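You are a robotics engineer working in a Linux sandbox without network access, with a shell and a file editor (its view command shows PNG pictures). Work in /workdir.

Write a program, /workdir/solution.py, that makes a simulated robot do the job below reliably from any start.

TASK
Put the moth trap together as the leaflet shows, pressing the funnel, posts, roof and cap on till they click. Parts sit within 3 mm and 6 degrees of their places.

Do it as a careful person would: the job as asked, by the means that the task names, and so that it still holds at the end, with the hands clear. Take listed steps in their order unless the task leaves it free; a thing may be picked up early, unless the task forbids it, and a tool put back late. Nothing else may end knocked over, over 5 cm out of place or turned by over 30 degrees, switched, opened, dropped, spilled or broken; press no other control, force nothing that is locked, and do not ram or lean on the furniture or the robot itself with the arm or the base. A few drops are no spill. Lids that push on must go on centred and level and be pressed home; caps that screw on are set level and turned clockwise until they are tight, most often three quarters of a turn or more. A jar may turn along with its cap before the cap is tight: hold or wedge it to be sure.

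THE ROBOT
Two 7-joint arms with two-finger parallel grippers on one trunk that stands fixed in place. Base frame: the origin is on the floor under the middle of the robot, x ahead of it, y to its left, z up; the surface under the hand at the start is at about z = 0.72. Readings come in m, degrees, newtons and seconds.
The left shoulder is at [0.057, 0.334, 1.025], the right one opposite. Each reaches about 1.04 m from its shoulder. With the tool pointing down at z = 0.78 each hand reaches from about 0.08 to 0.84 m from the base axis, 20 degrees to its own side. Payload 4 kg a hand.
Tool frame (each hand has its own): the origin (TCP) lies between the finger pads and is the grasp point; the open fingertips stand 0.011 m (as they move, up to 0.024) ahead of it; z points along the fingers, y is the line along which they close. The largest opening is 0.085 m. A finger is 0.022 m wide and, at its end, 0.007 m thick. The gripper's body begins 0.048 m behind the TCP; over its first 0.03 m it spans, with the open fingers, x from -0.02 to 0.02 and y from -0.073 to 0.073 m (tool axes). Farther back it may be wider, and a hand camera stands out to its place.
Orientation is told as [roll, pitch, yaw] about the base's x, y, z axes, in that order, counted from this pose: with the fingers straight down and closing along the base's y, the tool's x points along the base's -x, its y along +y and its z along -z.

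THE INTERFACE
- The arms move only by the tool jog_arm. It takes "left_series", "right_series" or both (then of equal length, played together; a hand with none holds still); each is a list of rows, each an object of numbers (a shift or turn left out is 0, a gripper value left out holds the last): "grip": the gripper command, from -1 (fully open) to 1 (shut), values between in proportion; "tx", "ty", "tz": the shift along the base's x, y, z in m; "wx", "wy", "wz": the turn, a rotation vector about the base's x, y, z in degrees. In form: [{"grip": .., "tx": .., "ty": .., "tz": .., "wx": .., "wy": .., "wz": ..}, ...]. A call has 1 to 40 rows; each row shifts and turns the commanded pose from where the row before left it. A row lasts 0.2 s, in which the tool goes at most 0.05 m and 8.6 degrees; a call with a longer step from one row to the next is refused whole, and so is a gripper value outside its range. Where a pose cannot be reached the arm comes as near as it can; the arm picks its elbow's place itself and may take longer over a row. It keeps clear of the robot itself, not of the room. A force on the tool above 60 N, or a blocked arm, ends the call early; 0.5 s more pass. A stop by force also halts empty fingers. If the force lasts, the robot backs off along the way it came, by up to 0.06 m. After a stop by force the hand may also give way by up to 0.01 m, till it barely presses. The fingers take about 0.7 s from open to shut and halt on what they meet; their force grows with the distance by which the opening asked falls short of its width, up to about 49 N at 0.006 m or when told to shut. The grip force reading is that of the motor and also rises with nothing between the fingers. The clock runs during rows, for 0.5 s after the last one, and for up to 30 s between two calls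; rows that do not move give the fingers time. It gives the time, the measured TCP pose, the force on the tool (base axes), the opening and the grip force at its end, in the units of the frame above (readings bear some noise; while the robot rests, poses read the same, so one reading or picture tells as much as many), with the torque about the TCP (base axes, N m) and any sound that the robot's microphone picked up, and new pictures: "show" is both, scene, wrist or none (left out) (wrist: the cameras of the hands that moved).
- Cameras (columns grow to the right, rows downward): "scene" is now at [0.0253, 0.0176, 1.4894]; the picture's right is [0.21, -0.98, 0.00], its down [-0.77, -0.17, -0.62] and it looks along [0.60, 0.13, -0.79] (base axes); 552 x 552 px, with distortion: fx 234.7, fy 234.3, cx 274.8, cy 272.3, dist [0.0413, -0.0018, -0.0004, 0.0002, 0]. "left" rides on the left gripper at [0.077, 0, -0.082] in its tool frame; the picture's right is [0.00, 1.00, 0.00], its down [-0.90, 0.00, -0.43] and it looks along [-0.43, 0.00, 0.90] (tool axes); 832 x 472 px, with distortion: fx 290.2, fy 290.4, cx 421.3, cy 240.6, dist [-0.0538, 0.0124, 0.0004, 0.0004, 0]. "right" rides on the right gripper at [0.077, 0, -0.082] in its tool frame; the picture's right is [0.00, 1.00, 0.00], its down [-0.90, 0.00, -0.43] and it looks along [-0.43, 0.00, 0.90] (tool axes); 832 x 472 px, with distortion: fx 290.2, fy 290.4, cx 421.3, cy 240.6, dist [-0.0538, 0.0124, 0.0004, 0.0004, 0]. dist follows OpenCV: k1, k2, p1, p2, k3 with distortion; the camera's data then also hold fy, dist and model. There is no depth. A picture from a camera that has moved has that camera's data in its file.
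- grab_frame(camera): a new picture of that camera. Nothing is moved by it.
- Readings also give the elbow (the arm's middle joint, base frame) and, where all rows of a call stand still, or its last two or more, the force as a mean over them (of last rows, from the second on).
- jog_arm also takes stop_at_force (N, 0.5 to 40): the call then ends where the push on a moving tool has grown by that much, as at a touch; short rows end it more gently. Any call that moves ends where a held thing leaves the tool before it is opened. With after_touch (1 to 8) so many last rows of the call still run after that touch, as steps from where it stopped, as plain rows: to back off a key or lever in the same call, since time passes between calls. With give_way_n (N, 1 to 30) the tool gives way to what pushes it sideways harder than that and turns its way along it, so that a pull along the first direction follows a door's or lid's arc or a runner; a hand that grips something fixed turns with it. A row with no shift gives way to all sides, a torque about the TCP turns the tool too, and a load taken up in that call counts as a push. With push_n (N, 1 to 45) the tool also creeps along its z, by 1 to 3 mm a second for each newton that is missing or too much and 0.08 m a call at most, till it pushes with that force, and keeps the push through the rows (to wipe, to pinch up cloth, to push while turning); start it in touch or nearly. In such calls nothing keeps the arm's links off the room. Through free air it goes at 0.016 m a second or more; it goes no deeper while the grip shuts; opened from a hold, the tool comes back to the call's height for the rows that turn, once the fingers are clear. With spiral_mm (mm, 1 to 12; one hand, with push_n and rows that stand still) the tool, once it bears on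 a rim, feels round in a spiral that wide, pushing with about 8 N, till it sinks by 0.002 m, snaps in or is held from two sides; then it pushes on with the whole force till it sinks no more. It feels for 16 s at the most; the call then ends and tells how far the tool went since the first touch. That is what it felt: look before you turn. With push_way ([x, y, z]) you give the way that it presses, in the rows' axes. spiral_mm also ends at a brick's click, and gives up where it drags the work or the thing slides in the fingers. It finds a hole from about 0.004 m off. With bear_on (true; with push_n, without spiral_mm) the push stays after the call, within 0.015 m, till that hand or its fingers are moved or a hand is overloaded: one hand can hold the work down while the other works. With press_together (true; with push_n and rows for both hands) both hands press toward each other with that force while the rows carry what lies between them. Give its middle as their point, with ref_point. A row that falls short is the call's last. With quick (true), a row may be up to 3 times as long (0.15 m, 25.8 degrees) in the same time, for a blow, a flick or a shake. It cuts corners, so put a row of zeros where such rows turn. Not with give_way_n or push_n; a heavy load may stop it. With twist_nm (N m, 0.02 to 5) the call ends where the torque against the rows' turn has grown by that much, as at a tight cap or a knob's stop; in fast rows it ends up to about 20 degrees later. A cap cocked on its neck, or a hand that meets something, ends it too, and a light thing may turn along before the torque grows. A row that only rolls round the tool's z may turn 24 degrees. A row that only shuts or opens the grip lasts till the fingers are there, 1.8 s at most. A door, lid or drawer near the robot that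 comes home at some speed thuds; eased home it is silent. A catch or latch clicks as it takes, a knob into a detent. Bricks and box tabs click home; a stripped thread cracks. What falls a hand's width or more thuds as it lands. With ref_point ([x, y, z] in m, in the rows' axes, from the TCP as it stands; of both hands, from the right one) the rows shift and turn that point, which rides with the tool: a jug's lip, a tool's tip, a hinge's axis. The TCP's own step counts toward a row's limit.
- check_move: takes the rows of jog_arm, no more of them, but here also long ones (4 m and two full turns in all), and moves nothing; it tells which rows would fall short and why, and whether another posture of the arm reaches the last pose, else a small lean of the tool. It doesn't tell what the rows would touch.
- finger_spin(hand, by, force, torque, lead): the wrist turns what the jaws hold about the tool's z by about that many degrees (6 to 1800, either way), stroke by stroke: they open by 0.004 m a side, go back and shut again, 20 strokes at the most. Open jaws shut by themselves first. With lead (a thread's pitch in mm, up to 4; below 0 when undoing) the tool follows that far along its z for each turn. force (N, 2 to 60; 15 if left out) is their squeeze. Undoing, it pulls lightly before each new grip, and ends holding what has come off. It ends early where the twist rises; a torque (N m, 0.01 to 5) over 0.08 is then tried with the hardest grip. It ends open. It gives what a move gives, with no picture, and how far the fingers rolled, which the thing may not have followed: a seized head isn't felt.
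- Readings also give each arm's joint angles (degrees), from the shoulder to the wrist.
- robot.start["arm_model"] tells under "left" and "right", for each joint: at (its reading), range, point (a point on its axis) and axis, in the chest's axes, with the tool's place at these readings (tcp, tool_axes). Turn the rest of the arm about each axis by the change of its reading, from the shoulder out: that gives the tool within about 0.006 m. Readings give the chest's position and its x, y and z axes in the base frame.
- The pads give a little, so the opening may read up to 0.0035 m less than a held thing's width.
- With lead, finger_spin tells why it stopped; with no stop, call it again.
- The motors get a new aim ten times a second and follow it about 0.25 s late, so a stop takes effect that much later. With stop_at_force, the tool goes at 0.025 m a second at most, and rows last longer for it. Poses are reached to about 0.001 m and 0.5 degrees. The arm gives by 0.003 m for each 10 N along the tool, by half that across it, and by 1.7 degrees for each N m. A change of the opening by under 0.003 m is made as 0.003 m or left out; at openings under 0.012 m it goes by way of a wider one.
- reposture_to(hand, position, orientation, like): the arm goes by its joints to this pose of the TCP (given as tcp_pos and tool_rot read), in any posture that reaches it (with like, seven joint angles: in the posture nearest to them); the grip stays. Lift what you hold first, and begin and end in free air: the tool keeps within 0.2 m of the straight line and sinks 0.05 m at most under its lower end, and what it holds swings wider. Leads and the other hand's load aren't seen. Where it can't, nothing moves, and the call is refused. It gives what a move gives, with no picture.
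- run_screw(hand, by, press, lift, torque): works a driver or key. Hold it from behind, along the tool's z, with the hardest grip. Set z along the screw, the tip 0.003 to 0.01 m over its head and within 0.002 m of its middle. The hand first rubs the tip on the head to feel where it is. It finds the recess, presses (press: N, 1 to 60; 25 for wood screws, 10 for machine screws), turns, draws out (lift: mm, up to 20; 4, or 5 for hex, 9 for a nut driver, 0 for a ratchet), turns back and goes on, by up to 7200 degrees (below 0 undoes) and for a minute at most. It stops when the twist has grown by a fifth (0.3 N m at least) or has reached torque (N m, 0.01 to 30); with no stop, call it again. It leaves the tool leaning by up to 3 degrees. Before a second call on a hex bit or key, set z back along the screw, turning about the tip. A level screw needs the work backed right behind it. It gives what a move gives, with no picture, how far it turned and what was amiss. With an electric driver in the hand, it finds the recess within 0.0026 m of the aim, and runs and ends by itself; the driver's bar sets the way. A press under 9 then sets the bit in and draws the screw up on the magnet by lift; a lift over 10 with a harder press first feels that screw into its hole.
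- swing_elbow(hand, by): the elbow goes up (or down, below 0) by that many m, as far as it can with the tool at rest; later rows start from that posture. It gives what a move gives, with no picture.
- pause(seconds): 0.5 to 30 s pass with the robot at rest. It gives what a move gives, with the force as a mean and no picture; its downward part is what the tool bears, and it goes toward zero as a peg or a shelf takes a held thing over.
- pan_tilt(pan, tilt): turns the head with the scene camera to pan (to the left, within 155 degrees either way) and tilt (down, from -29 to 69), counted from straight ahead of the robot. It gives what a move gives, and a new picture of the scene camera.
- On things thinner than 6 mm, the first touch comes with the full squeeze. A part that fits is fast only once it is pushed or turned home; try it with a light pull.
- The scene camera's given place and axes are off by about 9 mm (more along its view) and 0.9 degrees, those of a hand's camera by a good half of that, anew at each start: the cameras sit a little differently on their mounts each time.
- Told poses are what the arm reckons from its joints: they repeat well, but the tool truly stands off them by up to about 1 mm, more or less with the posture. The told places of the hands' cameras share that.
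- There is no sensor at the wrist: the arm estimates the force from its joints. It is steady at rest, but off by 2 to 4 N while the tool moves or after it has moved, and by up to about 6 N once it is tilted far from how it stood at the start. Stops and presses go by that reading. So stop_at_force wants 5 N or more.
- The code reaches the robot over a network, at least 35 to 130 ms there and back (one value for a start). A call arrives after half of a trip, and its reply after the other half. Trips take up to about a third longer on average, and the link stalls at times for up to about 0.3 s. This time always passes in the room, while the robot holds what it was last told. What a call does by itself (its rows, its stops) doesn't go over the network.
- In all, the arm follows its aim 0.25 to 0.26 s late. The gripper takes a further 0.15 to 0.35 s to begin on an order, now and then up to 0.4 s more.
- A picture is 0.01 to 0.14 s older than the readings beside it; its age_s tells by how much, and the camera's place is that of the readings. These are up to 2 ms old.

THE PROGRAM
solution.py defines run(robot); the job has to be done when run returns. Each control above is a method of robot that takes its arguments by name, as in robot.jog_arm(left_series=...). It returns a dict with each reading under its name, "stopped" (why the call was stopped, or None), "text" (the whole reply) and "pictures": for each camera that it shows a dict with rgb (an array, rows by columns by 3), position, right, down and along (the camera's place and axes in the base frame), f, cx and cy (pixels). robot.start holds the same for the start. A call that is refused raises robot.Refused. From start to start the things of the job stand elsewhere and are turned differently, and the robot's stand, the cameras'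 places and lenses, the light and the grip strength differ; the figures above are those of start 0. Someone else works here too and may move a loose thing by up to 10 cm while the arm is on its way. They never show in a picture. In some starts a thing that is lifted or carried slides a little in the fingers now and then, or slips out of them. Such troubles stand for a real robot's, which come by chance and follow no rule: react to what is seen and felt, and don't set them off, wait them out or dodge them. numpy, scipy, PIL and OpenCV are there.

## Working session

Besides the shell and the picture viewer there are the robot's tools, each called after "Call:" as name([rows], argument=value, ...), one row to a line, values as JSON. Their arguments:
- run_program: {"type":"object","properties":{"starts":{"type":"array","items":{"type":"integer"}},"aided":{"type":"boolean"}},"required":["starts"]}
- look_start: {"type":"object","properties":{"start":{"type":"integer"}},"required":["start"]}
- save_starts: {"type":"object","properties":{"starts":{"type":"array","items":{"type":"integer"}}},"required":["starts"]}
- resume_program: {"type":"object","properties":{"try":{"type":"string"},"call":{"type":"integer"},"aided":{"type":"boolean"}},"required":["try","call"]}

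Start 0 reads:
clock: 0.0
left_tcp_pos: [0.4664, 0.2796, 1.0319]
left_tool_rot: [0.0, 0.0, 0.0]
left_wrist_force: [0.0, 0.0, 0.0]
left_moment: [0.0, 0.0, 0.0]
left_finger_gap: 0.0853
left_grasp_force: 0.0
left_joint angles: [-36.9, 28.6, -67.7, 90.3, 26.8, 79.3, 146.5]
left_elbow: [0.212, 0.455, 1.3971]
right_tcp_pos: [0.4375, -0.1418, 1.0926]
right_tool_rot: [0.0, 0.0, 0.0]
right_wrist_force: [0.0, 0.0, 0.0]
right_moment: [0.0, 0.0, 0.0]
right_finger_gap: 0.0853
right_grasp_force: 0.1
right_joint angles: [0.1, 18.8, -37.7, 79.3, 11.4, 85.7, 142.8]
right_elbow: [0.1922, -0.3361, 1.4241]
chest position: [0.0, 0.0001, 1.0247]
chest axes: [[1.0, -0.0002, 0.0], [0.0002, 1.0, 0.0], [0.0, 0.0, 1.0]]
head pan, tilt: [12.2, 51.9]
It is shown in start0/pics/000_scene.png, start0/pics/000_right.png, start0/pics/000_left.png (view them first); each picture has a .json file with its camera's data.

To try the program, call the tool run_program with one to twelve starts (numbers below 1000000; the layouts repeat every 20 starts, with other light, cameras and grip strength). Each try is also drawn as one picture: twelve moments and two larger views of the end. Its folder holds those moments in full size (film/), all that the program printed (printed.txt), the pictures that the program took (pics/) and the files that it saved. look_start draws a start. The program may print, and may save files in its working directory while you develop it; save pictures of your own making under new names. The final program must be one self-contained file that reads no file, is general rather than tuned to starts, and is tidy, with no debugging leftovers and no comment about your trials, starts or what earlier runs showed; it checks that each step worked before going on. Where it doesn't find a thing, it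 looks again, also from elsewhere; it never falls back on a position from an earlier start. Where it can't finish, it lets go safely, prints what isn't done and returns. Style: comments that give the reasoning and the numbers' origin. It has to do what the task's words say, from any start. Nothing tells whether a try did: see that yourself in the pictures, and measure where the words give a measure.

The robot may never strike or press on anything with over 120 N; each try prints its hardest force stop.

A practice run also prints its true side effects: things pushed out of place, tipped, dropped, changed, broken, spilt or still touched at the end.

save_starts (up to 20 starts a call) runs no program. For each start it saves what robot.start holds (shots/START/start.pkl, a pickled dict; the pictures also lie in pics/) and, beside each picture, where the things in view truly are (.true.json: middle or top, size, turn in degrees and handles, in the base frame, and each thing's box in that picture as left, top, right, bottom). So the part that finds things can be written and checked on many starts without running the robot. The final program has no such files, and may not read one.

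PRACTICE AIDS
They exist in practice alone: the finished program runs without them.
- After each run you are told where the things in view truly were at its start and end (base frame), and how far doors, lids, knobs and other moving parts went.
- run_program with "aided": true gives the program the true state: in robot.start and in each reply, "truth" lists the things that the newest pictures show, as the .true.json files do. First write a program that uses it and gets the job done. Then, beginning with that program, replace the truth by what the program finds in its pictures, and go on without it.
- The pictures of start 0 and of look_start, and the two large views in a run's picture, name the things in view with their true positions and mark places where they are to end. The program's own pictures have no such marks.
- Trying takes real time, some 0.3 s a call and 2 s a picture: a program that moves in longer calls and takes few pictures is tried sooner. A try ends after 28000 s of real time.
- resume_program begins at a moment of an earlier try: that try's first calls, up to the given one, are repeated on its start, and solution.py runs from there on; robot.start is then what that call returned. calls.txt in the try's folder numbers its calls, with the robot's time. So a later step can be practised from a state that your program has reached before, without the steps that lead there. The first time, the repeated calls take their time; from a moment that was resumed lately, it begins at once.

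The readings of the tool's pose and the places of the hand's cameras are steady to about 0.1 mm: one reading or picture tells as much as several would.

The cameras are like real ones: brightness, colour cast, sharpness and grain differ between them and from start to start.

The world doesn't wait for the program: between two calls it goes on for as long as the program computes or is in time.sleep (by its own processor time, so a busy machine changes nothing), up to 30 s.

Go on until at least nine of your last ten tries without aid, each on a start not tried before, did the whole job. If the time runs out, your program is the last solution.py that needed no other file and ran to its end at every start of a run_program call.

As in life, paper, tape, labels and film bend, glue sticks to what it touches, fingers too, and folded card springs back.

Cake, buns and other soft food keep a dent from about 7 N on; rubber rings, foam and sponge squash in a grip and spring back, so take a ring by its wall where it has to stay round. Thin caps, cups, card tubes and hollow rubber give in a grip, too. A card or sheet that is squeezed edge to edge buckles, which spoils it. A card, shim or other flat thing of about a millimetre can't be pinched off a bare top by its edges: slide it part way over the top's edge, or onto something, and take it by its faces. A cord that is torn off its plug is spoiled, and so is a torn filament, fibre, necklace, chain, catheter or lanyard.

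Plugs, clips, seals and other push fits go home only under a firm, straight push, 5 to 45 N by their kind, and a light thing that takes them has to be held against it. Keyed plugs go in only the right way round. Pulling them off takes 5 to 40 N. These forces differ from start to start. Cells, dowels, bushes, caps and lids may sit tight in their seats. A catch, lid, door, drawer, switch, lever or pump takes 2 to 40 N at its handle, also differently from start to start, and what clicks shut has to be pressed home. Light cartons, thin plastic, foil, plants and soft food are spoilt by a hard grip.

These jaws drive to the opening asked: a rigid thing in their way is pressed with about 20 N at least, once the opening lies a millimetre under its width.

```bash
cd /workdir; ls -laR . | head -50; cat start0/pics/*.json; nproc; free -g; python3 -c "import cv2, scipy, numpy; print(cv2.__version__, scipy.__version__, numpy.__version__)"; pip list 2>/dev/null
```

```text
.:
total 16
drwxr-xr-x  4 agent agent 4096 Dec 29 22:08 .
drwxr-xr-x 22 root  root  4096 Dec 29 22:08 ..
drwxr-xr-x  2 agent agent 4096 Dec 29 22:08 pics
drwxr-xr-x  3 agent agent 4096 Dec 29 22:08 start0

./pics:
total 8
drwxr-xr-x 2 agent agent 4096 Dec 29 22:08 .
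drwxr-xr-x 4 agent agent 4096 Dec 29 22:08 ..

./start0:
total 12
drwxr-xr-x 3 agent agent 4096 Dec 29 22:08 .
drwxr-xr-x 4 agent agent 4096 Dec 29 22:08 ..
drwxr-xr-x 2 agent agent 4096 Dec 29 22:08 pics

./start0/pics:
total 1316
drwxr-xr-x 2 agent agent   4096 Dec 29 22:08 .
drwxr-xr-x 3 agent agent   4096 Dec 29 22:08 ..
-rw-r--r-- 1 agent agent    274 Jan  1  1970 000_left.json
-rw-r--r-- 1 agent agent 446163 Jan  1  1970 000_left.png
-rw-r--r-- 1 agent agent    274 Jan  1  1970 000_right.json
-rw-r--r-- 1 agent agent 470667 Jan  1  1970 000_right.png
-rw-r--r-- 1 agent agent    277 Jan  1  1970 000_scene.json
-rw-r--r-- 1 agent agent 405578 Jan  1  1970 000_scene.png
{"position": [0.3908, 0.2796, 1.1136], "right": [-0.0018, 1.0, -0.0003], "down": [0.9031, 0.0017, 0.4296], "along": [0.4296, 0.0005, -0.9031], "f": 290.2, "cx": 421.3, "cy": 240.6, "fy": 290.4, "dist": [-0.0538, 0.0124, 0.0004, 0.0004, 0], "model": "radial", "age_s": 0.047}{"position": [0.3605, -0.1412, 1.1744], "right": [-0.0003, 1.0, 0.0001], "down": [0.9027, 0.0002, 0.4303], "along": [0.4303, 0.0003, -0.9026], "f": 290.2, "cx": 421.3, "cy": 240.6, "fy": 290.4, "dist": [-0.0538, 0.0124, 0.0004, 0.0004, 0], "model": "radial", "age_s": 0.028}{"position": [0.0253, 0.0176, 1.4894], "right": [0.2112, -0.9774, 0.0], "down": [-0.7691, -0.1662, -0.6172], "along": [0.6032, 0.1304, -0.7868], "f": 234.7, "cx": 274.8, "cy": 272.3, "fy": 234.3, "dist": [0.0413, -0.0018, -0.0004, 0.0002, 0], "model": "radial", "age_s": 0.033}2
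               total        used        free      shared  buff/cache   available
Mem:               3           0           3           0           0           3
Swap:              0           0           0
4.12.0 1.16.1 2.3.5
```

View /workdir/start0/pics/000_scene.png

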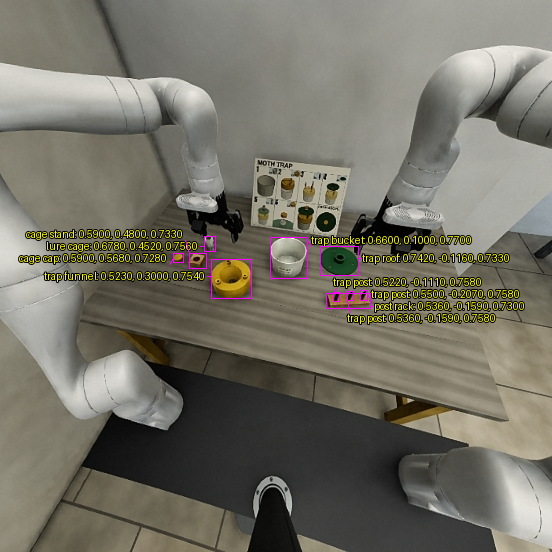

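View /workdir/start0/pics/000_right.png

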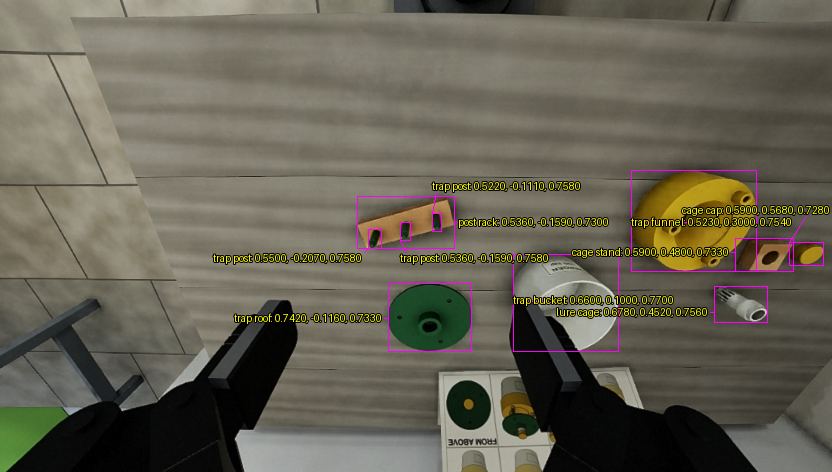

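View /workdir/start0/pics/000_left.png

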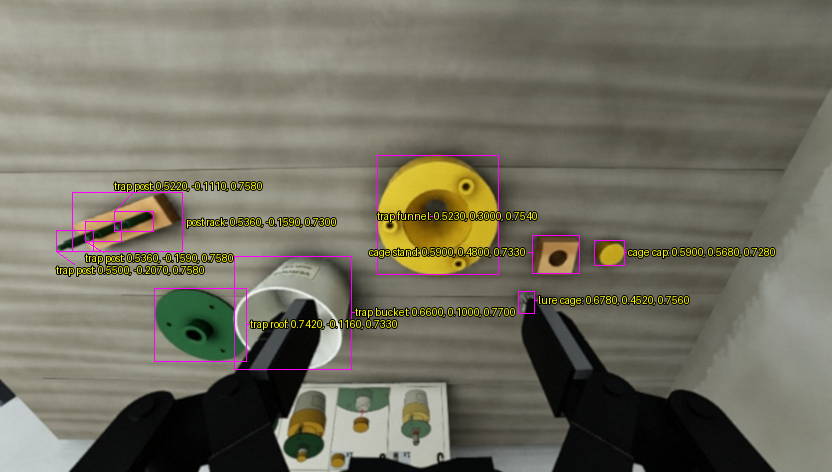

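Call:
save_starts(starts=[0,1,2,3,4,5,6,7,8,9,10,11,12,13,14,15,16,17,18,19])

```text
shots/0: start.pkl, pics/000_scene.true.json, pics/000_right.true.json, pics/000_left.true.json
shots/1: start.pkl, pics/000_scene.true.json, pics/000_right.true.json, pics/000_left.true.json
shots/2: start.pkl, pics/000_scene.true.json, pics/000_right.true.json, pics/000_left.true.json
shots/3: start.pkl, pics/000_scene.true.json, pics/000_right.true.json, pics/000_left.true.json
shots/4: start.pkl, pics/000_scene.true.json, pics/000_right.true.json, pics/000_left.true.json
shots/5: start.pkl, pics/000_scene.true.json, pics/000_right.true.json, pics/000_left.true.json
shots/6: start.pkl, pics/000_scene.true.json, pics/000_right.true.json, pics/000_left.true.json
shots/7: start.pkl, pics/000_scene.true.json, pics/000_right.true.json, pics/000_left.true.json
shots/8: start.pkl, pics/000_scene.true.json, pics/000_right.true.json, pics/000_left.true.json
shots/9: start.pkl, pics/000_scene.true.json, pics/000_right.true.json, pics/000_left.true.json
shots/10: start.pkl, pics/000_scene.true.json, pics/000_right.true.json, pics/000_left.true.json
shots/11: start.pkl, pics/000_scene.true.json, pics/000_right.true.json, pics/000_left.true.json
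shots/12: start.pkl, pics/000_scene.true.json, pics/000_right.true.json, pics/000_left.true.json
shots/13: start.pkl, pics/000_scene.true.json, pics/000_right.true.json, pics/000_left.true.json
shots/14: start.pkl, pics/000_scene.true.json, pics/000_right.true.json, pics/000_left.true.json
shots/15: start.pkl, pics/000_scene.true.json, pics/000_right.true.json, pics/000_left.true.json
shots/16: start.pkl, pics/000_scene.true.json, pics/000_right.true.json, pics/000_left.true.json
shots/17: start.pkl, pics/000_scene.true.json, pics/000_right.true.json, pics/000_left.true.json
shots/18: start.pkl, pics/000_scene.true.json, pics/000_right.true.json, pics/000_left.true.json
shots/19: start.pkl, pics/000_scene.true.json, pics/000_right.true.json, pics/000_left.true.json
```

Call:
look_start(start=1)

```text
clock: 0.0
left_tcp_pos: [0.5343, 0.0986, 1.0053]
left_tool_rot: [0.0, 0.0, 0.0]
left_wrist_force: [0.0, 0.0, 0.0]
left_moment: [0.0, 0.0, 0.0]
left_finger_gap: 0.0851
left_grasp_force: 0.2
left_joint angles: [9.1, 35.2, -31.5, 70.0, 17.9, 79.5, 141.0]
left_elbow: [0.2979, 0.298, 1.3701]
right_tcp_pos: [0.5029, -0.3748, 0.9945]
right_tool_rot: [0.0, -0.1, 0.0]
right_wrist_force: [0.0, 0.0, 0.0]
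right_moment: [0.0, 0.0, 0.0]
right_finger_gap: 0.0851
right_grasp_force: 0.2
right_joint angles: [28.0, 26.2, 50.8, 91.3, -21.0, 72.5, -153.7]
right_elbow: [0.231, -0.2479, 1.4]
chest position: [-0.0, -0.0, 1.0248]
chest axes: [[1.0, 0.0, 0.0], [0.0, 1.0, 0.0], [0.0, 0.0, 1.0]]
head pan, tilt: [-9.8, 49.0]
pictures: runs/002_start1/pics/000_scene.png, runs/002_start1/pics/000_right.png, runs/002_start1/pics/000_left.png
```

```bash
cd /workdir; ls shots/0 shots/0/pics; cat shots/0/pics/000_scene.true.json; echo; python3 -c "
import pickle
s=pickle.load(open('shots/0/start.pkl','rb'))
for k,v in s.items():
    if k=='pictures':
        for c,p in v.items(): print(c,{a:(b if a!='rgb' else b.shape) for a,b in p.items()})
    else: print(k,':',v)
"
```

```text
shots/0:
pics
start.pkl

shots/0/pics:
000_left.json
000_left.png
000_left.true.json
000_right.json
000_right.png
000_right.true.json
000_scene.json
000_scene.png
000_scene.true.json
{"time_s": 0.0, "things": [{"name": "trap bucket", "centre": [0.66, 0.1, 0.77], "size": [0.144, 0.144, 0.1], "yaw": -90.0, "tilt": 0, "foot_top_z": [0.72, 0.82], "box": [270, 237, 307, 278]}, {"name": "lure cage", "centre": [0.678, 0.452, 0.756], "size": [0.035, 0.035, 0.072], "yaw": -112.0, "tilt": 0, "foot_top_z": [0.72, 0.792], "box": [204, 236, 215, 251]}, {"name": "trap funnel", "centre": [0.523, 0.3, 0.754], "size": [0.152, 0.152, 0.068], "yaw": -62.0, "tilt": 0, "foot_top_z": [0.72, 0.788], "box": [211, 259, 251, 298]}, {"name": "trap post", "centre": [0.522, -0.111, 0.758], "size": [0.013, 0.013, 0.061], "yaw": -73.0, "tilt": 0, "foot_top_z": [0.727, 0.788], "box": [333, 292, 339, 301]}, {"name": "trap post", "centre": [0.536, -0.159, 0.758], "size": [0.013, 0.013, 0.061], "yaw": -73.0, "tilt": 0, "foot_top_z": [0.727, 0.788], "box":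 [347, 291, 353, 300]}, {"name": "trap post", "centre": [0.55, -0.207, 0.758], "size": [0.013, 0.013, 0.061], "yaw": -73.0, "tilt": 0, "foot_top_z": [0.727, 0.788], "box": [360, 290, 367, 300]}, {"name": "trap roof", "centre": [0.742, -0.116, 0.733], "size": [0.163, 0.163, 0.025], "yaw": 173.0, "tilt": 0, "foot_top_z": [0.72, 0.745], "box": [320, 246, 358, 275]}, {"name": "cage cap", "centre": [0.59, 0.568, 0.728], "size": [0.037, 0.037, 0.016], "yaw": 16.0, "tilt": 0, "foot_top_z": [0.72, 0.736], "box": [173, 253, 183, 262]}, {"name": "post rack", "centre": [0.536, -0.159, 0.73], "size": [0.15, 0.044, 0.02], "yaw": -73.0, "tilt": 0, "foot_top_z": [0.72, 0.74], "box": [326, 293, 370, 308]}, {"name": "cage stand", "centre": [0.59, 0.48, 0.733], "size": [0.052, 0.052, 0.026], "yaw": -90.0, "tilt": 0, "foot_top_z": [0.72, 0.746], "box": [189, 253, 206, 268]}]}
stopped : None
text : clock: 0.0
left_tcp_pos: [0.4664, 0.2796, 1.0319]
left_tool_rot: [0.0, 0.0, 0.0]
left_wrist_force: [0.0, 0.0, 0.0]
left_moment: [0.0, 0.0, 0.0]
left_finger_gap: 0.0853
left_grasp_force: 0.0
left_joint angles: [-36.9, 28.6, -67.7, 90.3, 26.8, 79.3, 146.5]
left_elbow: [0.212, 0.455, 1.3971]
right_tcp_pos: [0.4375, -0.1418, 1.0926]
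right_tool_rot: [0.0, 0.0, 0.0]
right_wrist_force: [0.0, 0.0, 0.0]
right_moment: [0.0, 0.0, 0.0]
right_finger_gap: 0.0853
right_grasp_force: 0.1
right_joint angles: [0.1, 18.8, -37.7, 79.3, 11.4, 85.7, 142.8]
right_elbow: [0.1922, -0.3361, 1.4241]
chest position: [0.0, 0.0001, 1.0247]
chest axes: [[1.0, -0.0002, 0.0], [0.0002, 1.0, 0.0], [0.0, 0.0, 1.0]]
head pan, tilt: [12.2, 51.9]
clock : 0.0
left_tcp_pos : [0.4664, 0.2796, 1.0319]
left_tool_rot : [0.0, 0.0, 0.0]
left_wrist_force : [0.0, 0.0, 0.0]
left_moment : [0.0, 0.0, 0.0]
left_finger_gap : 0.0853
left_grasp_force : 0.0
left_joint angles : [-36.9, 28.6, -67.7, 90.3, 26.8, 79.3, 146.5]
left_elbow : [0.212, 0.455, 1.3971]
right_tcp_pos : [0.4375, -0.1418, 1.0926]
right_tool_rot : [0.0, 0.0, 0.0]
right_wrist_force : [0.0, 0.0, 0.0]
right_moment : [0.0, 0.0, 0.0]
right_finger_gap : 0.0853
right_grasp_force : 0.1
right_joint angles : [0.1, 18.8, -37.7, 79.3, 11.4, 85.7, 142.8]
right_elbow : [0.1922, -0.3361, 1.4241]
chest position : [0.0, 0.0001, 1.0247]
chest axes : [[1.0, -0.0002, 0.0], [0.0002, 1.0, 0.0], [0.0, 0.0, 1.0]]
head pan, tilt : [12.2, 51.9]
scene {'position': array([0.0253, 0.0176, 1.4894]), 'right': array([ 0.2112, -0.9774,  0.    ]), 'down': array([-0.7691, -0.1662, -0.6172]), 'along': array([ 0.6032,  0.1304, -0.7868]), 'f': 234.7, 'cx': 274.8, 'cy': 272.3, 'fy': 234.3, 'dist': array([ 0.0413, -0.0018, -0.0004,  0.0002,  0.    ]), 'model': 'radial', 'age_s': 0.033, 'rgb': (552, 552, 3)}
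right {'position': array([ 0.3605, -0.1412,  1.1744]), 'right': array([-3.e-04,  1.e+00,  1.e-04]), 'down': array([9.027e-01, 2.000e-04, 4.303e-01]), 'along': array([ 4.303e-01,  3.000e-04, -9.026e-01]), 'f': 290.2, 'cx': 421.3, 'cy': 240.6, 'fy': 290.4, 'dist': array([-0.0538,  0.0124,  0.0004,  0.0004,  0.    ]), 'model': 'radial', 'age_s': 0.028, 'rgb': (472, 832, 3)}
left {'position': array([0.3908, 0.2796, 1.1136]), 'right': array([-1.8e-03,  1.0e+00, -3.0e-04]), 'down': array([0.9031, 0.0017, 0.4296]), 'along': array([ 4.296e-01,  5.000e-04, -9.031e-01]), 'f': 290.2, 'cx': 421.3, 'cy': 240.6, 'fy': 290.4, 'dist': array([-0.0538,  0.0124,  0.0004,  0.0004,  0.    ]), 'model': 'radial', 'age_s': 0.047, 'rgb': (472, 832, 3)}
arm_model : {'left': {'at': [-36.87, 28.61, -67.66, 90.27, 26.77, 79.28, 146.54], 'range': [[-175.0, 175.0], [-126.0, 126.0], [-175.0, 175.0], [2.0, 145.0], [-175.0, 175.0], [-117.0, 117.0], [-175.0, 175.0]], 'point': [[0.06, 0.33, -0.1284], [0.0568, 0.3343, 0.0], [0.1335, 0.3998, 0.1847], [0.2114, 0.4552, 0.3722], [0.3797, 0.3374, 0.3362], [0.4665, 0.28, 0.3165], [0.4663, 0.2798, 0.1491]], 'axis': [[0.0, 0.0, -1.0], [-0.6001, 0.8, 0.0], [0.383, 0.2873, 0.8779], [0.4215, 0.7913, -0.4429], [0.8201, -0.5411, -0.1862], [0.5506, 0.8347, -0.0004], [-0.0004, -0.0003, -1.0]], 'slides': [False, False, False, False, False, False, False], 'tcp': [0.4662, 0.2797, 0.007], 'tool_axes': [[-1.0, -0.0008, 0.0004], [-0.0008, 1.0, -0.0003], [-0.0004, -0.0003, -1.0]]}, 'right': {'at': [0.12, 18.76, -37.71, 79.33, 11.38, 85.69, 142.8], 'range': [[-175.0, 175.0], [-126.0, 126.0], [-175.0, 175.0], [2.0, 145.0], [-175.0, 175.0], [-117.0, 117.0], [-175.0, 175.0]], 'point': [[0.06, -0.33, -0.1284], [0.06, -0.3354, 0.0], [0.1277, -0.3416, 0.1992], [0.1916, -0.3364, 0.3997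], [0.3535, -0.2057, 0.3854], [0.4375, -0.1418, 0.3774], [0.4375, -0.1416, 0.21]], 'axis': [[0.0, 0.0, 1.0], [-0.0021, 1.0, 0.0], [-0.3215, -0.0007, -0.9469], [-0.5809, 0.7899, 0.1967], [-0.7944, -0.6028, 0.0747], [-0.6045, 0.7966, -0.0001], [-0.0004, -0.0001, 1.0]], 'slides': [False, False, False, False, False, False, False], 'tcp': [0.4375, -0.1416, 0.0679], 'tool_axes': [[-1.0, 0.0002, -0.0004], [0.0002, 1.0, 0.0001], [0.0004, 0.0001, -1.0]]}}
```

View /workdir/runs/002_start1/pics/000_scene.png

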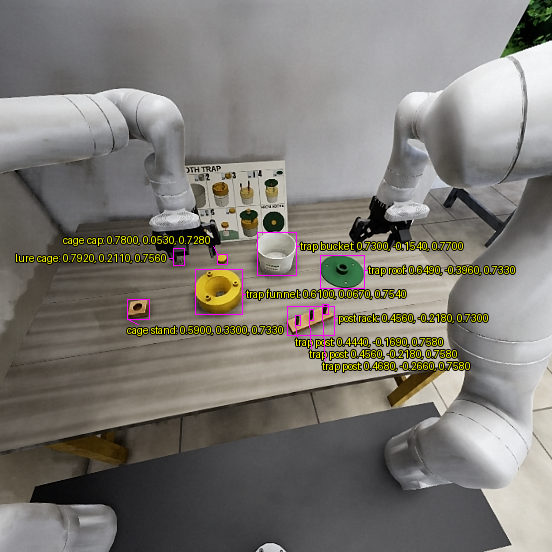

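```bash
cd /workdir; cat > tab.py <<'E'
import json,pickle,numpy as np
from PIL import Image
for s in range(20):
    T={}
    for c in ['scene','left','right']:
        for t in json.load(open(f'shots/{s}/pics/000_{c}.true.json'))['things']:
            T[(t['name'],tuple(t['centre']))]=t
    st=pickle.load(open(f'shots/{s}/start.pkl','rb'))
    print('==',s,st['left_tcp_pos'],st['right_tcp_pos'],st['head pan, tilt'],st['pictures']['scene']['position'],st['chest position'], st['pictures']['left']['f'],st['pictures']['left']['rgb'].shape)
    for k in sorted(T):
        t=T[k]; print('   ',t['name'],t['centre'],t['size'],t['yaw'],t['tilt'],t['foot_top_z'])
E
python3 tab.py > tab.txt; head -66 tab.txt; for n in bucket funnel roof "lure cage" "cage cap" "cage stand" "post rack"; do grep "$n" tab.txt; done
python3 -c "
from PIL import Image
W=Image.new('RGB',(5*400,4*300))
for s in range(20):
    im=Image.open(f'shots/{s}/pics/000_scene.png').crop((110,130,440,378)).resize((400,300),Image.LANCZOS)
    W.paste(im,(s%5*400,s//5*300))
W.save('pics/all_scene.png')
"
```

```text
== 0 [0.4664, 0.2796, 1.0319] [0.4375, -0.1418, 1.0926] [12.2, 51.9] [0.0253 0.0176 1.4894] [0.0, 0.0001, 1.0247] 290.2 (472, 832, 3)
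    cage cap [0.59, 0.568, 0.728] [0.037, 0.037, 0.016] 16.0 0 [0.72, 0.736]
    cage stand [0.59, 0.48, 0.733] [0.052, 0.052, 0.026] -90.0 0 [0.72, 0.746]
    lure cage [0.678, 0.452, 0.756] [0.035, 0.035, 0.072] -112.0 0 [0.72, 0.792]
    post rack [0.536, -0.159, 0.73] [0.15, 0.044, 0.02] -73.0 0 [0.72, 0.74]
    trap bucket [0.66, 0.1, 0.77] [0.144, 0.144, 0.1] -90.0 0 [0.72, 0.82]
    trap funnel [0.523, 0.3, 0.754] [0.152, 0.152, 0.068] -62.0 0 [0.72, 0.788]
    trap post [0.522, -0.111, 0.758] [0.013, 0.013, 0.061] -73.0 0 [0.727, 0.788]
    trap post [0.536, -0.159, 0.758] [0.013, 0.013, 0.061] -73.0 0 [0.727, 0.788]
    trap post [0.55, -0.207, 0.758] [0.013, 0.013, 0.061] -73.0 0 [0.727, 0.788]
    trap roof [0.742, -0.116, 0.733] [0.163, 0.163, 0.025] 173.0 0 [0.72, 0.745]
== 1 [0.5343, 0.0986, 1.0053] [0.5029, -0.3748, 0.9945] [-9.8, 49.0] [ 0.0291 -0.0147  1.4936] [-0.0, -0.0, 1.0248] 290.2 (472, 832, 3)
    cage cap [0.78, 0.053, 0.728] [0.037, 0.037, 0.016] -66.0 0 [0.72, 0.736]
    cage stand [0.59, 0.33, 0.733] [0.052, 0.052, 0.026] -90.0 0 [0.72, 0.746]
    lure cage [0.792, 0.211, 0.756] [0.035, 0.035, 0.072] 122.0 0 [0.72, 0.792]
    post rack [0.456, -0.218, 0.73] [0.15, 0.044, 0.02] -76.0 0 [0.72, 0.74]
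    trap bucket [0.73, -0.154, 0.77] [0.144, 0.144, 0.1] -113.0 0 [0.72, 0.82]
    trap funnel [0.61, 0.067, 0.754] [0.152, 0.152, 0.068] -64.0 0 [0.72, 0.788]
    trap post [0.444, -0.169, 0.758] [0.013, 0.013, 0.061] -76.0 0 [0.727, 0.788]
    trap post [0.456, -0.218, 0.758] [0.013, 0.013, 0.061] -76.0 0 [0.727, 0.788]
    trap post [0.468, -0.266, 0.758] [0.013, 0.013, 0.061] -76.0 0 [0.727, 0.788]
    trap roof [0.649, -0.396, 0.733] [0.163, 0.163, 0.025] -155.0 0 [0.72, 0.745]
== 2 [0.5184, 0.1627, 1.0029] [0.4721, -0.2703, 1.0233] [4.4, 56.2] [0.0217 0.006  1.4833] [-0.0, -0.0, 1.0248] 290.2 (472, 832, 3)
    cage cap [0.635, 0.479, 0.728] [0.037, 0.037, 0.016] -21.0 0 [0.72, 0.736]
    cage stand [0.54, 0.43, 0.733] [0.052, 0.052, 0.026] -90.0 0 [0.72, 0.746]
    leaflet [0.867, 0.137, 0.853] [0.42, 0.193, 0.265] -86.0 0 [0.72, 0.985]
    lure cage [0.785, 0.421, 0.756] [0.035, 0.035, 0.072] 72.0 0 [0.72, 0.792]
    post rack [0.524, -0.21, 0.73] [0.15, 0.044, 0.02] -71.0 0 [0.72, 0.74]
    trap bucket [0.456, 0.029, 0.77] [0.144, 0.144, 0.1] 160.0 0 [0.72, 0.82]
    trap funnel [0.492, 0.249, 0.754] [0.152, 0.152, 0.068] -8.0 0 [0.72, 0.788]
    trap post [0.508, -0.163, 0.758] [0.013, 0.013, 0.061] -71.0 0 [0.727, 0.788]
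    trap post [0.524, -0.21, 0.758] [0.013, 0.013, 0.061] -71.0 0 [0.727, 0.788]
    trap post [0.54, -0.258, 0.758] [0.013, 0.013, 0.061] -71.0 0 [0.727, 0.788]
    trap roof [0.725, -0.233, 0.733] [0.163, 0.163, 0.025] 71.0 0 [0.72, 0.745]
== 3 [0.4539, 0.0731, 1.064] [0.4254, -0.3379, 1.0917] [-3.3, 59.6] [ 0.0175 -0.0043  1.4789] [-0.0, -0.0001, 1.0248] 290.2 (472, 832, 3)
    cage cap [0.425, 0.016, 0.728] [0.037, 0.037, 0.016] -180.0 0 [0.72, 0.736]
    cage stand [0.54, 0.28, 0.733] [0.052, 0.052, 0.026] -90.0 0 [0.72, 0.746]
    lure cage [0.664, -0.001, 0.756] [0.035, 0.035, 0.072] 171.0 0 [0.72, 0.792]
    post rack [0.444, -0.347, 0.73] [0.15, 0.044, 0.02] -74.0 0 [0.72, 0.74]
    trap bucket [0.428, -0.123, 0.77] [0.144, 0.144, 0.1] 108.0 0 [0.72, 0.82]
    trap funnel [0.567, 0.153, 0.754] [0.152, 0.152, 0.068] 93.0 0 [0.72, 0.788]
    trap post [0.43, -0.298, 0.758] [0.013, 0.013, 0.061] -74.0 0 [0.727, 0.788]
    trap post [0.444, -0.347, 0.758] [0.013, 0.013, 0.061] -74.0 0 [0.727, 0.788]
    trap post [0.457, -0.395, 0.758] [0.013, 0.013, 0.061] -74.0 0 [0.727, 0.788]
    trap roof [0.676, -0.326, 0.733] [0.163, 0.163, 0.025] -90.0 0 [0.72, 0.745]
== 4 [0.5104, 0.1855, 1.0489] [0.5028, -0.2071, 1.0441] [10.4, 51.7] [0.026  0.0151 1.4897] [0.0, -0.0, 1.0249] 290.2 (472, 832, 3)
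    cage cap [0.585, 0.451, 0.728] [0.037, 0.037, 0.016] -155.0 0 [0.72, 0.736]
    lure cage [0.772, 0.485, 0.756] [0.035, 0.035, 0.072] -168.0 0 [0.72, 0.792]
    post rack [0.634, -0.133, 0.73] [0.15, 0.044, 0.02] -106.0 0 [0.72, 0.74]
    trap bucket [0.693, 0.06, 0.77] [0.144, 0.144, 0.1] -173.0 0 [0.72, 0.82]
    trap funnel [0.688, 0.257, 0.754] [0.152, 0.152, 0.068] 3.0 0 [0.72, 0.788]
    trap post [0.621, -0.181, 0.758] [0.013, 0.013, 0.061] -106.0 0 [0.727, 0.788]
    trap post [0.634, -0.133, 0.758] [0.013, 0.013, 0.061] -106.0 0 [0.727, 0.788]
    trap post [0.647, -0.085, 0.758] [0.013, 0.013, 0.061] -106.0 0 [0.727, 0.788]
    trap roof [0.879, -0.245, 0.733] [0.163, 0.163, 0.025] 6.0 0 [0.72, 0.745]
== 5 [0.4552, 0.067, 1.0899] [0.4174, -0.3484, 1.0699] [-10.3, 56.1] [ 0.0207 -0.014   1.4834] [0.0001, -0.0002, 1.0248] 290.2 (472, 832, 3)
    cage cap [0.368, -0.013, 0.728] [0.037, 0.037, 0.016] -2.0 0 [0.72, 0.736]
    cage stand [0.54, 0.28, 0.733] [0.052, 0.052, 0.026] -90.0 0 [0.72, 0.746]
    lure cage [0.734, 0.29, 0.756] [0.035, 0.035, 0.072] -145.0 0 [0.72, 0.792]
    post rack [0.397, -0.218, 0.73] [0.15, 0.044, 0.02] -112.0 0 [0.72, 0.74]
    trap bucket [0.586, -0.123, 0.77] [0.144, 0.144, 0.1] 94.0 0 [0.72, 0.82]
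    trap funnel [0.586, 0.128, 0.754] [0.152, 0.152, 0.068] -88.0 0 [0.72, 0.788]
    trap post [0.379, -0.265, 0.758] [0.013, 0.013, 0.061] -112.0 0 [0.727, 0.788]
    trap post [0.397, -0.218, 0.758] [0.013, 0.013, 0.061] -112.0 0 [0.727, 0.788]
    trap post [0.416, -0.172, 0.758] [0.013, 0.013, 0.061] -112.0 0 [0.727, 0.788]
    trap roof [0.643, -0.424, 0.733] [0.163, 0.163, 0.025] -172.0 0 [0.72, 0.745]
    trap bucket [0.66, 0.1, 0.77] [0.144, 0.144, 0.1] -90.0 0 [0.72, 0.82]
    trap bucket [0.73, -0.154, 0.77] [0.144, 0.144, 0.1] -113.0 0 [0.72, 0.82]
    trap bucket [0.456, 0.029, 0.77] [0.144, 0.144, 0.1] 160.0 0 [0.72, 0.82]
    trap bucket [0.428, -0.123, 0.77] [0.144, 0.144, 0.1] 108.0 0 [0.72, 0.82]
    trap bucket [0.693, 0.06, 0.77] [0.144, 0.144, 0.1] -173.0 0 [0.72, 0.82]
    trap bucket [0.586, -0.123, 0.77] [0.144, 0.144, 0.1] 94.0 0 [0.72, 0.82]
    trap bucket [0.499, 0.044, 0.77] [0.144, 0.144, 0.1] 96.0 0 [0.72, 0.82]
    trap bucket [0.722, 0.054, 0.77] [0.144, 0.144, 0.1] 145.0 0 [0.72, 0.82]
    trap bucket [0.606, -0.063, 0.77] [0.144, 0.144, 0.1] 14.0 0 [0.72, 0.82]
    trap bucket [0.701, 0.124, 0.77] [0.144, 0.144, 0.1] 30.0 0 [0.72, 0.82]
    trap bucket [0.613, -0.169, 0.77] [0.144, 0.144, 0.1] -8.0 0 [0.72, 0.82]
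    trap bucket [0.669, 0.081, 0.77] [0.144, 0.144, 0.1] -70.0 0 [0.72, 0.82]
    trap bucket [0.555, -0.086, 0.77] [0.144, 0.144, 0.1] 32.0 0 [0.72, 0.82]
    trap bucket [0.574, -0.082, 0.77] [0.144, 0.144, 0.1] 132.0 0 [0.72, 0.82]
    trap bucket [0.397, -0.126, 0.77] [0.144, 0.144, 0.1] -77.0 0 [0.72, 0.82]
    trap bucket [0.695, -0.089, 0.77] [0.144, 0.144, 0.1] -107.0 0 [0.72, 0.82]
    trap bucket [0.652, -0.018, 0.77] [0.144, 0.144, 0.1] 178.0 0 [0.72, 0.82]
    trap bucket [0.684, -0.162, 0.77] [0.144, 0.144, 0.1] -75.0 0 [0.72, 0.82]
    trap bucket [0.574, -0.036, 0.77] [0.144, 0.144, 0.1] -125.0 0 [0.72, 0.82]
    trap bucket [0.643, 0.02, 0.77] [0.144, 0.144, 0.1] -3.0 0 [0.72, 0.82]
    trap funnel [0.523, 0.3, 0.754] [0.152, 0.152, 0.068] -62.0 0 [0.72, 0.788]
    trap funnel [0.61, 0.067, 0.754] [0.152, 0.152, 0.068] -64.0 0 [0.72, 0.788]
    trap funnel [0.492, 0.249, 0.754] [0.152, 0.152, 0.068] -8.0 0 [0.72, 0.788]
    trap funnel [0.567, 0.153, 0.754] [0.152, 0.152, 0.068] 93.0 0 [0.72, 0.788]
    trap funnel [0.688, 0.257, 0.754] [0.152, 0.152, 0.068] 3.0 0 [0.72, 0.788]
    trap funnel [0.586, 0.128, 0.754] [0.152, 0.152, 0.068] -88.0 0 [0.72, 0.788]
    trap funnel [0.424, 0.302, 0.754] [0.152, 0.152, 0.068] 163.0 0 [0.72, 0.788]
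    trap funnel [0.445, 0.075, 0.754] [0.152, 0.152, 0.068] 50.0 0 [0.72, 0.788]
    trap funnel [0.718, 0.189, 0.754] [0.152, 0.152, 0.068] -11.0 0 [0.72, 0.788]
    trap funnel [0.735, 0.345, 0.754] [0.152, 0.152, 0.068] 10.0 0 [0.72, 0.788]
    trap funnel [0.686, 0.153, 0.754] [0.152, 0.152, 0.068] 4.0 0 [0.72, 0.788]
    trap funnel [0.384, 0.147, 0.754] [0.152, 0.152, 0.068] 167.0 0 [0.72, 0.788]
    trap funnel [0.445, 0.131, 0.754] [0.152, 0.152, 0.068] -72.0 0 [0.72, 0.788]
    trap funnel [0.596, 0.153, 0.754] [0.152, 0.152, 0.068] -96.0 0 [0.72, 0.788]
    trap funnel [0.658, 0.019, 0.754] [0.152, 0.152, 0.068] 111.0 0 [0.72, 0.788]
    trap funnel [0.552, 0.118, 0.754] [0.152, 0.152, 0.068] -79.0 0 [0.72, 0.788]
    trap funnel [0.629, 0.23, 0.754] [0.152, 0.152, 0.068] 16.0 0 [0.72, 0.788]
    trap funnel [0.66, 0.04, 0.754] [0.152, 0.152, 0.068] -13.0 0 [0.72, 0.788]
    trap funnel [0.643, 0.235, 0.754] [0.152, 0.152, 0.068] 153.0 0 [0.72, 0.788]
    trap funnel [0.583, 0.215, 0.754] [0.152, 0.152, 0.068] 180.0 0 [0.72, 0.788]
    trap roof [0.742, -0.116, 0.733] [0.163, 0.163, 0.025] 173.0 0 [0.72, 0.745]
    trap roof [0.649, -0.396, 0.733] [0.163, 0.163, 0.025] -155.0 0 [0.72, 0.745]
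    trap roof [0.725, -0.233, 0.733] [0.163, 0.163, 0.025] 71.0 0 [0.72, 0.745]
    trap roof [0.676, -0.326, 0.733] [0.163, 0.163, 0.025] -90.0 0 [0.72, 0.745]
    trap roof [0.879, -0.245, 0.733] [0.163, 0.163, 0.025] 6.0 0 [0.72, 0.745]
    trap roof [0.643, -0.424, 0.733] [0.163, 0.163, 0.025] -172.0 0 [0.72, 0.745]
    trap roof [0.842, -0.191, 0.733] [0.163, 0.163, 0.025] 177.0 0 [0.72, 0.745]
    trap roof [0.873, -0.393, 0.733] [0.163, 0.163, 0.025] -7.0 0 [0.72, 0.745]
    trap roof [0.797, -0.309, 0.733] [0.163, 0.163, 0.025] -91.0 0 [0.72, 0.745]
    trap roof [0.725, -0.197, 0.733] [0.163, 0.163, 0.025] 148.0 0 [0.72, 0.745]
    trap roof [0.704, -0.427, 0.733] [0.163, 0.163, 0.025] -129.0 0 [0.72, 0.745]
    trap roof [0.638, -0.164, 0.733] [0.163, 0.163, 0.025] 34.0 0 [0.72, 0.745]
    trap roof [0.701, -0.399, 0.733] [0.163, 0.163, 0.025] 4.0 0 [0.72, 0.745]
    trap roof [0.639, -0.316, 0.733] [0.163, 0.163, 0.025] 4.0 0 [0.72, 0.745]
    trap roof [0.675, -0.198, 0.733] [0.163, 0.163, 0.025] -90.0 0 [0.72, 0.745]
    trap roof [0.752, -0.357, 0.733] [0.163, 0.163, 0.025] -80.0 0 [0.72, 0.745]
    trap roof [0.724, -0.267, 0.733] [0.163, 0.163, 0.025] -119.0 0 [0.72, 0.745]
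    trap roof [0.627, -0.473, 0.733] [0.163, 0.163, 0.025] -89.0 0 [0.72, 0.745]
    trap roof [0.826, -0.149, 0.733] [0.163, 0.163, 0.025] 60.0 0 [0.72, 0.745]
    trap roof [0.604, -0.211, 0.733] [0.163, 0.163, 0.025] 77.0 0 [0.72, 0.745]
    lure cage [0.678, 0.452, 0.756] [0.035, 0.035, 0.072] -112.0 0 [0.72, 0.792]
    lure cage [0.792, 0.211, 0.756] [0.035, 0.035, 0.072] 122.0 0 [0.72, 0.792]
    lure cage [0.785, 0.421, 0.756] [0.035, 0.035, 0.072] 72.0 0 [0.72, 0.792]
    lure cage [0.664, -0.001, 0.756] [0.035, 0.035, 0.072] 171.0 0 [0.72, 0.792]
    lure cage [0.772, 0.485, 0.756] [0.035, 0.035, 0.072] -168.0 0 [0.72, 0.792]
    lure cage [0.734, 0.29, 0.756] [0.035, 0.035, 0.072] -145.0 0 [0.72, 0.792]
    lure cage [0.647, 0.3, 0.756] [0.035, 0.035, 0.072] -156.0 0 [0.72, 0.792]
    lure cage [0.74, 0.303, 0.756] [0.035, 0.035, 0.072] 128.0 0 [0.72, 0.792]
    lure cage [0.561, 0.128, 0.756] [0.035, 0.035, 0.072] -147.0 0 [0.72, 0.792]
    lure cage [0.521, 0.28, 0.756] [0.035, 0.035, 0.072] -170.0 0 [0.72, 0.792]
    lure cage [0.844, 0.338, 0.756] [0.035, 0.035, 0.072] 100.0 0 [0.72, 0.792]
    lure cage [0.53, 0.107, 0.756] [0.035, 0.035, 0.072] -121.0 0 [0.72, 0.792]
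    lure cage [0.419, 0.316, 0.756] [0.035, 0.035, 0.072] -82.0 0 [0.72, 0.792]
    lure cage [0.761, 0.297, 0.756] [0.035, 0.035, 0.072] 155.0 0 [0.72, 0.792]
    lure cage [0.519, 0.035, 0.756] [0.035, 0.035, 0.072] 132.0 0 [0.72, 0.792]
    lure cage [0.681, 0.442, 0.756] [0.035, 0.035, 0.072] -54.0 0 [0.72, 0.792]
    lure cage [0.803, 0.188, 0.756] [0.035, 0.035, 0.072] 58.0 0 [0.72, 0.792]
    lure cage [0.638, 0.202, 0.756] [0.035, 0.035, 0.072] -81.0 0 [0.72, 0.792]
    lure cage [0.605, 0.428, 0.756] [0.035, 0.035, 0.072] 164.0 0 [0.72, 0.792]
    lure cage [0.767, 0.232, 0.756] [0.035, 0.035, 0.072] -66.0 0 [0.72, 0.792]
    cage cap [0.59, 0.568, 0.728] [0.037, 0.037, 0.016] 16.0 0 [0.72, 0.736]
    cage cap [0.78, 0.053, 0.728] [0.037, 0.037, 0.016] -66.0 0 [0.72, 0.736]
    cage cap [0.635, 0.479, 0.728] [0.037, 0.037, 0.016] -21.0 0 [0.72, 0.736]
    cage cap [0.425, 0.016, 0.728] [0.037, 0.037, 0.016] -180.0 0 [0.72, 0.736]
    cage cap [0.585, 0.451, 0.728] [0.037, 0.037, 0.016] -155.0 0 [0.72, 0.736]
    cage cap [0.368, -0.013, 0.728] [0.037, 0.037, 0.016] -2.0 0 [0.72, 0.736]
    cage cap [0.721, 0.388, 0.728] [0.037, 0.037, 0.016] -26.0 0 [0.72, 0.736]
    cage cap [0.538, 0.317, 0.728] [0.037, 0.037, 0.016] -130.0 0 [0.72, 0.736]
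    cage cap [0.558, 0.249, 0.728] [0.037, 0.037, 0.016] 143.0 0 [0.72, 0.736]
    cage cap [0.775, 0.485, 0.728] [0.037, 0.037, 0.016] -119.0 0 [0.72, 0.736]
    cage cap [0.653, -0.018, 0.728] [0.037, 0.037, 0.016] 92.0 0 [0.72, 0.736]
    cage cap [0.806, 0.467, 0.728] [0.037, 0.037, 0.016] 38.0 0 [0.72, 0.736]
    cage cap [0.649, 0.312, 0.728] [0.037, 0.037, 0.016] 75.0 0 [0.72, 0.736]
    cage cap [0.471, 0.297, 0.728] [0.037, 0.037, 0.016] 0.0 0 [0.72, 0.736]
    cage cap [0.337, 0.179, 0.728] [0.037, 0.037, 0.016] -139.0 0 [0.72, 0.736]
    cage cap [0.832, 0.041, 0.728] [0.037, 0.037, 0.016] -142.0 0 [0.72, 0.736]
    cage cap [0.841, 0.293, 0.728] [0.037, 0.037, 0.016] -126.0 0 [0.72, 0.736]
    cage cap [0.835, 0.189, 0.728] [0.037, 0.037, 0.016] 74.0 0 [0.72, 0.736]
    cage cap [0.654, 0.49, 0.728] [0.037, 0.037, 0.016] -72.0 0 [0.72, 0.736]
    cage cap [0.447, 0.361, 0.728] [0.037, 0.037, 0.016] -170.0 0 [0.72, 0.736]
    cage stand [0.59, 0.48, 0.733] [0.052, 0.052, 0.026] -90.0 0 [0.72, 0.746]
    cage stand [0.59, 0.33, 0.733] [0.052, 0.052, 0.026] -90.0 0 [0.72, 0.746]
    cage stand [0.54, 0.43, 0.733] [0.052, 0.052, 0.026] -90.0 0 [0.72, 0.746]
    cage stand [0.54, 0.28, 0.733] [0.052, 0.052, 0.026] -90.0 0 [0.72, 0.746]
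    cage stand [0.54, 0.28, 0.733] [0.052, 0.052, 0.026] -90.0 0 [0.72, 0.746]
    cage stand [0.54, 0.48, 0.733] [0.052, 0.052, 0.026] -90.0 0 [0.72, 0.746]
    cage stand [0.64, 0.33, 0.733] [0.052, 0.052, 0.026] -90.0 0 [0.72, 0.746]
    cage stand [0.59, 0.48, 0.733] [0.052, 0.052, 0.026] -90.0 0 [0.72, 0.746]
    cage stand [0.59, 0.38, 0.733] [0.052, 0.052, 0.026] -90.0 0 [0.72, 0.746]
    cage stand [0.54, 0.28, 0.733] [0.052, 0.052, 0.026] -90.0 0 [0.72, 0.746]
    cage stand [0.54, 0.28, 0.733] [0.052, 0.052, 0.026] -90.0 0 [0.72, 0.746]
    cage stand [0.54, 0.28, 0.733] [0.052, 0.052, 0.026] -90.0 0 [0.72, 0.746]
    cage stand [0.59, 0.28, 0.733] [0.052, 0.052, 0.026] -90.0 0 [0.72, 0.746]
    cage stand [0.69, 0.38, 0.733] [0.052, 0.052, 0.026] -90.0 0 [0.72, 0.746]
    cage stand [0.54, 0.38, 0.733] [0.052, 0.052, 0.026] -90.0 0 [0.72, 0.746]
    post rack [0.536, -0.159, 0.73] [0.15, 0.044, 0.02] -73.0 0 [0.72, 0.74]
    post rack [0.456, -0.218, 0.73] [0.15, 0.044, 0.02] -76.0 0 [0.72, 0.74]
    post rack [0.524, -0.21, 0.73] [0.15, 0.044, 0.02] -71.0 0 [0.72, 0.74]
    post rack [0.444, -0.347, 0.73] [0.15, 0.044, 0.02] -74.0 0 [0.72, 0.74]
    post rack [0.634, -0.133, 0.73] [0.15, 0.044, 0.02] -106.0 0 [0.72, 0.74]
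    post rack [0.397, -0.218, 0.73] [0.15, 0.044, 0.02] -112.0 0 [0.72, 0.74]
    post rack [0.584, -0.136, 0.73] [0.15, 0.044, 0.02] -85.0 0 [0.72, 0.74]
    post rack [0.643, -0.349, 0.73] [0.15, 0.044, 0.02] -79.0 0 [0.72, 0.74]
    post rack [0.601, -0.281, 0.73] [0.15, 0.044, 0.02] -94.0 0 [0.72, 0.74]
    post rack [0.537, -0.126, 0.73] [0.15, 0.044, 0.02] -112.0 0 [0.72, 0.74]
    post rack [0.516, -0.341, 0.73] [0.15, 0.044, 0.02] -91.0 0 [0.72, 0.74]
    post rack [0.451, -0.123, 0.73] [0.15, 0.044, 0.02] -81.0 0 [0.72, 0.74]
    post rack [0.51, -0.313, 0.73] [0.15, 0.044, 0.02] -113.0 0 [0.72, 0.74]
    post rack [0.466, -0.34, 0.73] [0.15, 0.044, 0.02] -113.0 0 [0.72, 0.74]
    post rack [0.459, -0.348, 0.73] [0.15, 0.044, 0.02] -100.0 0 [0.72, 0.74]
    post rack [0.513, -0.225, 0.73] [0.15, 0.044, 0.02] -61.0 0 [0.72, 0.74]
    post rack [0.526, -0.146, 0.73] [0.15, 0.044, 0.02] -83.0 0 [0.72, 0.74]
    post rack [0.461, -0.243, 0.73] [0.15, 0.044, 0.02] -59.0 0 [0.72, 0.74]
    post rack [0.624, -0.243, 0.73] [0.15, 0.044, 0.02] -82.0 0 [0.72, 0.74]
    post rack [0.445, -0.148, 0.73] [0.15, 0.044, 0.02] -90.0 0 [0.72, 0.74]
```

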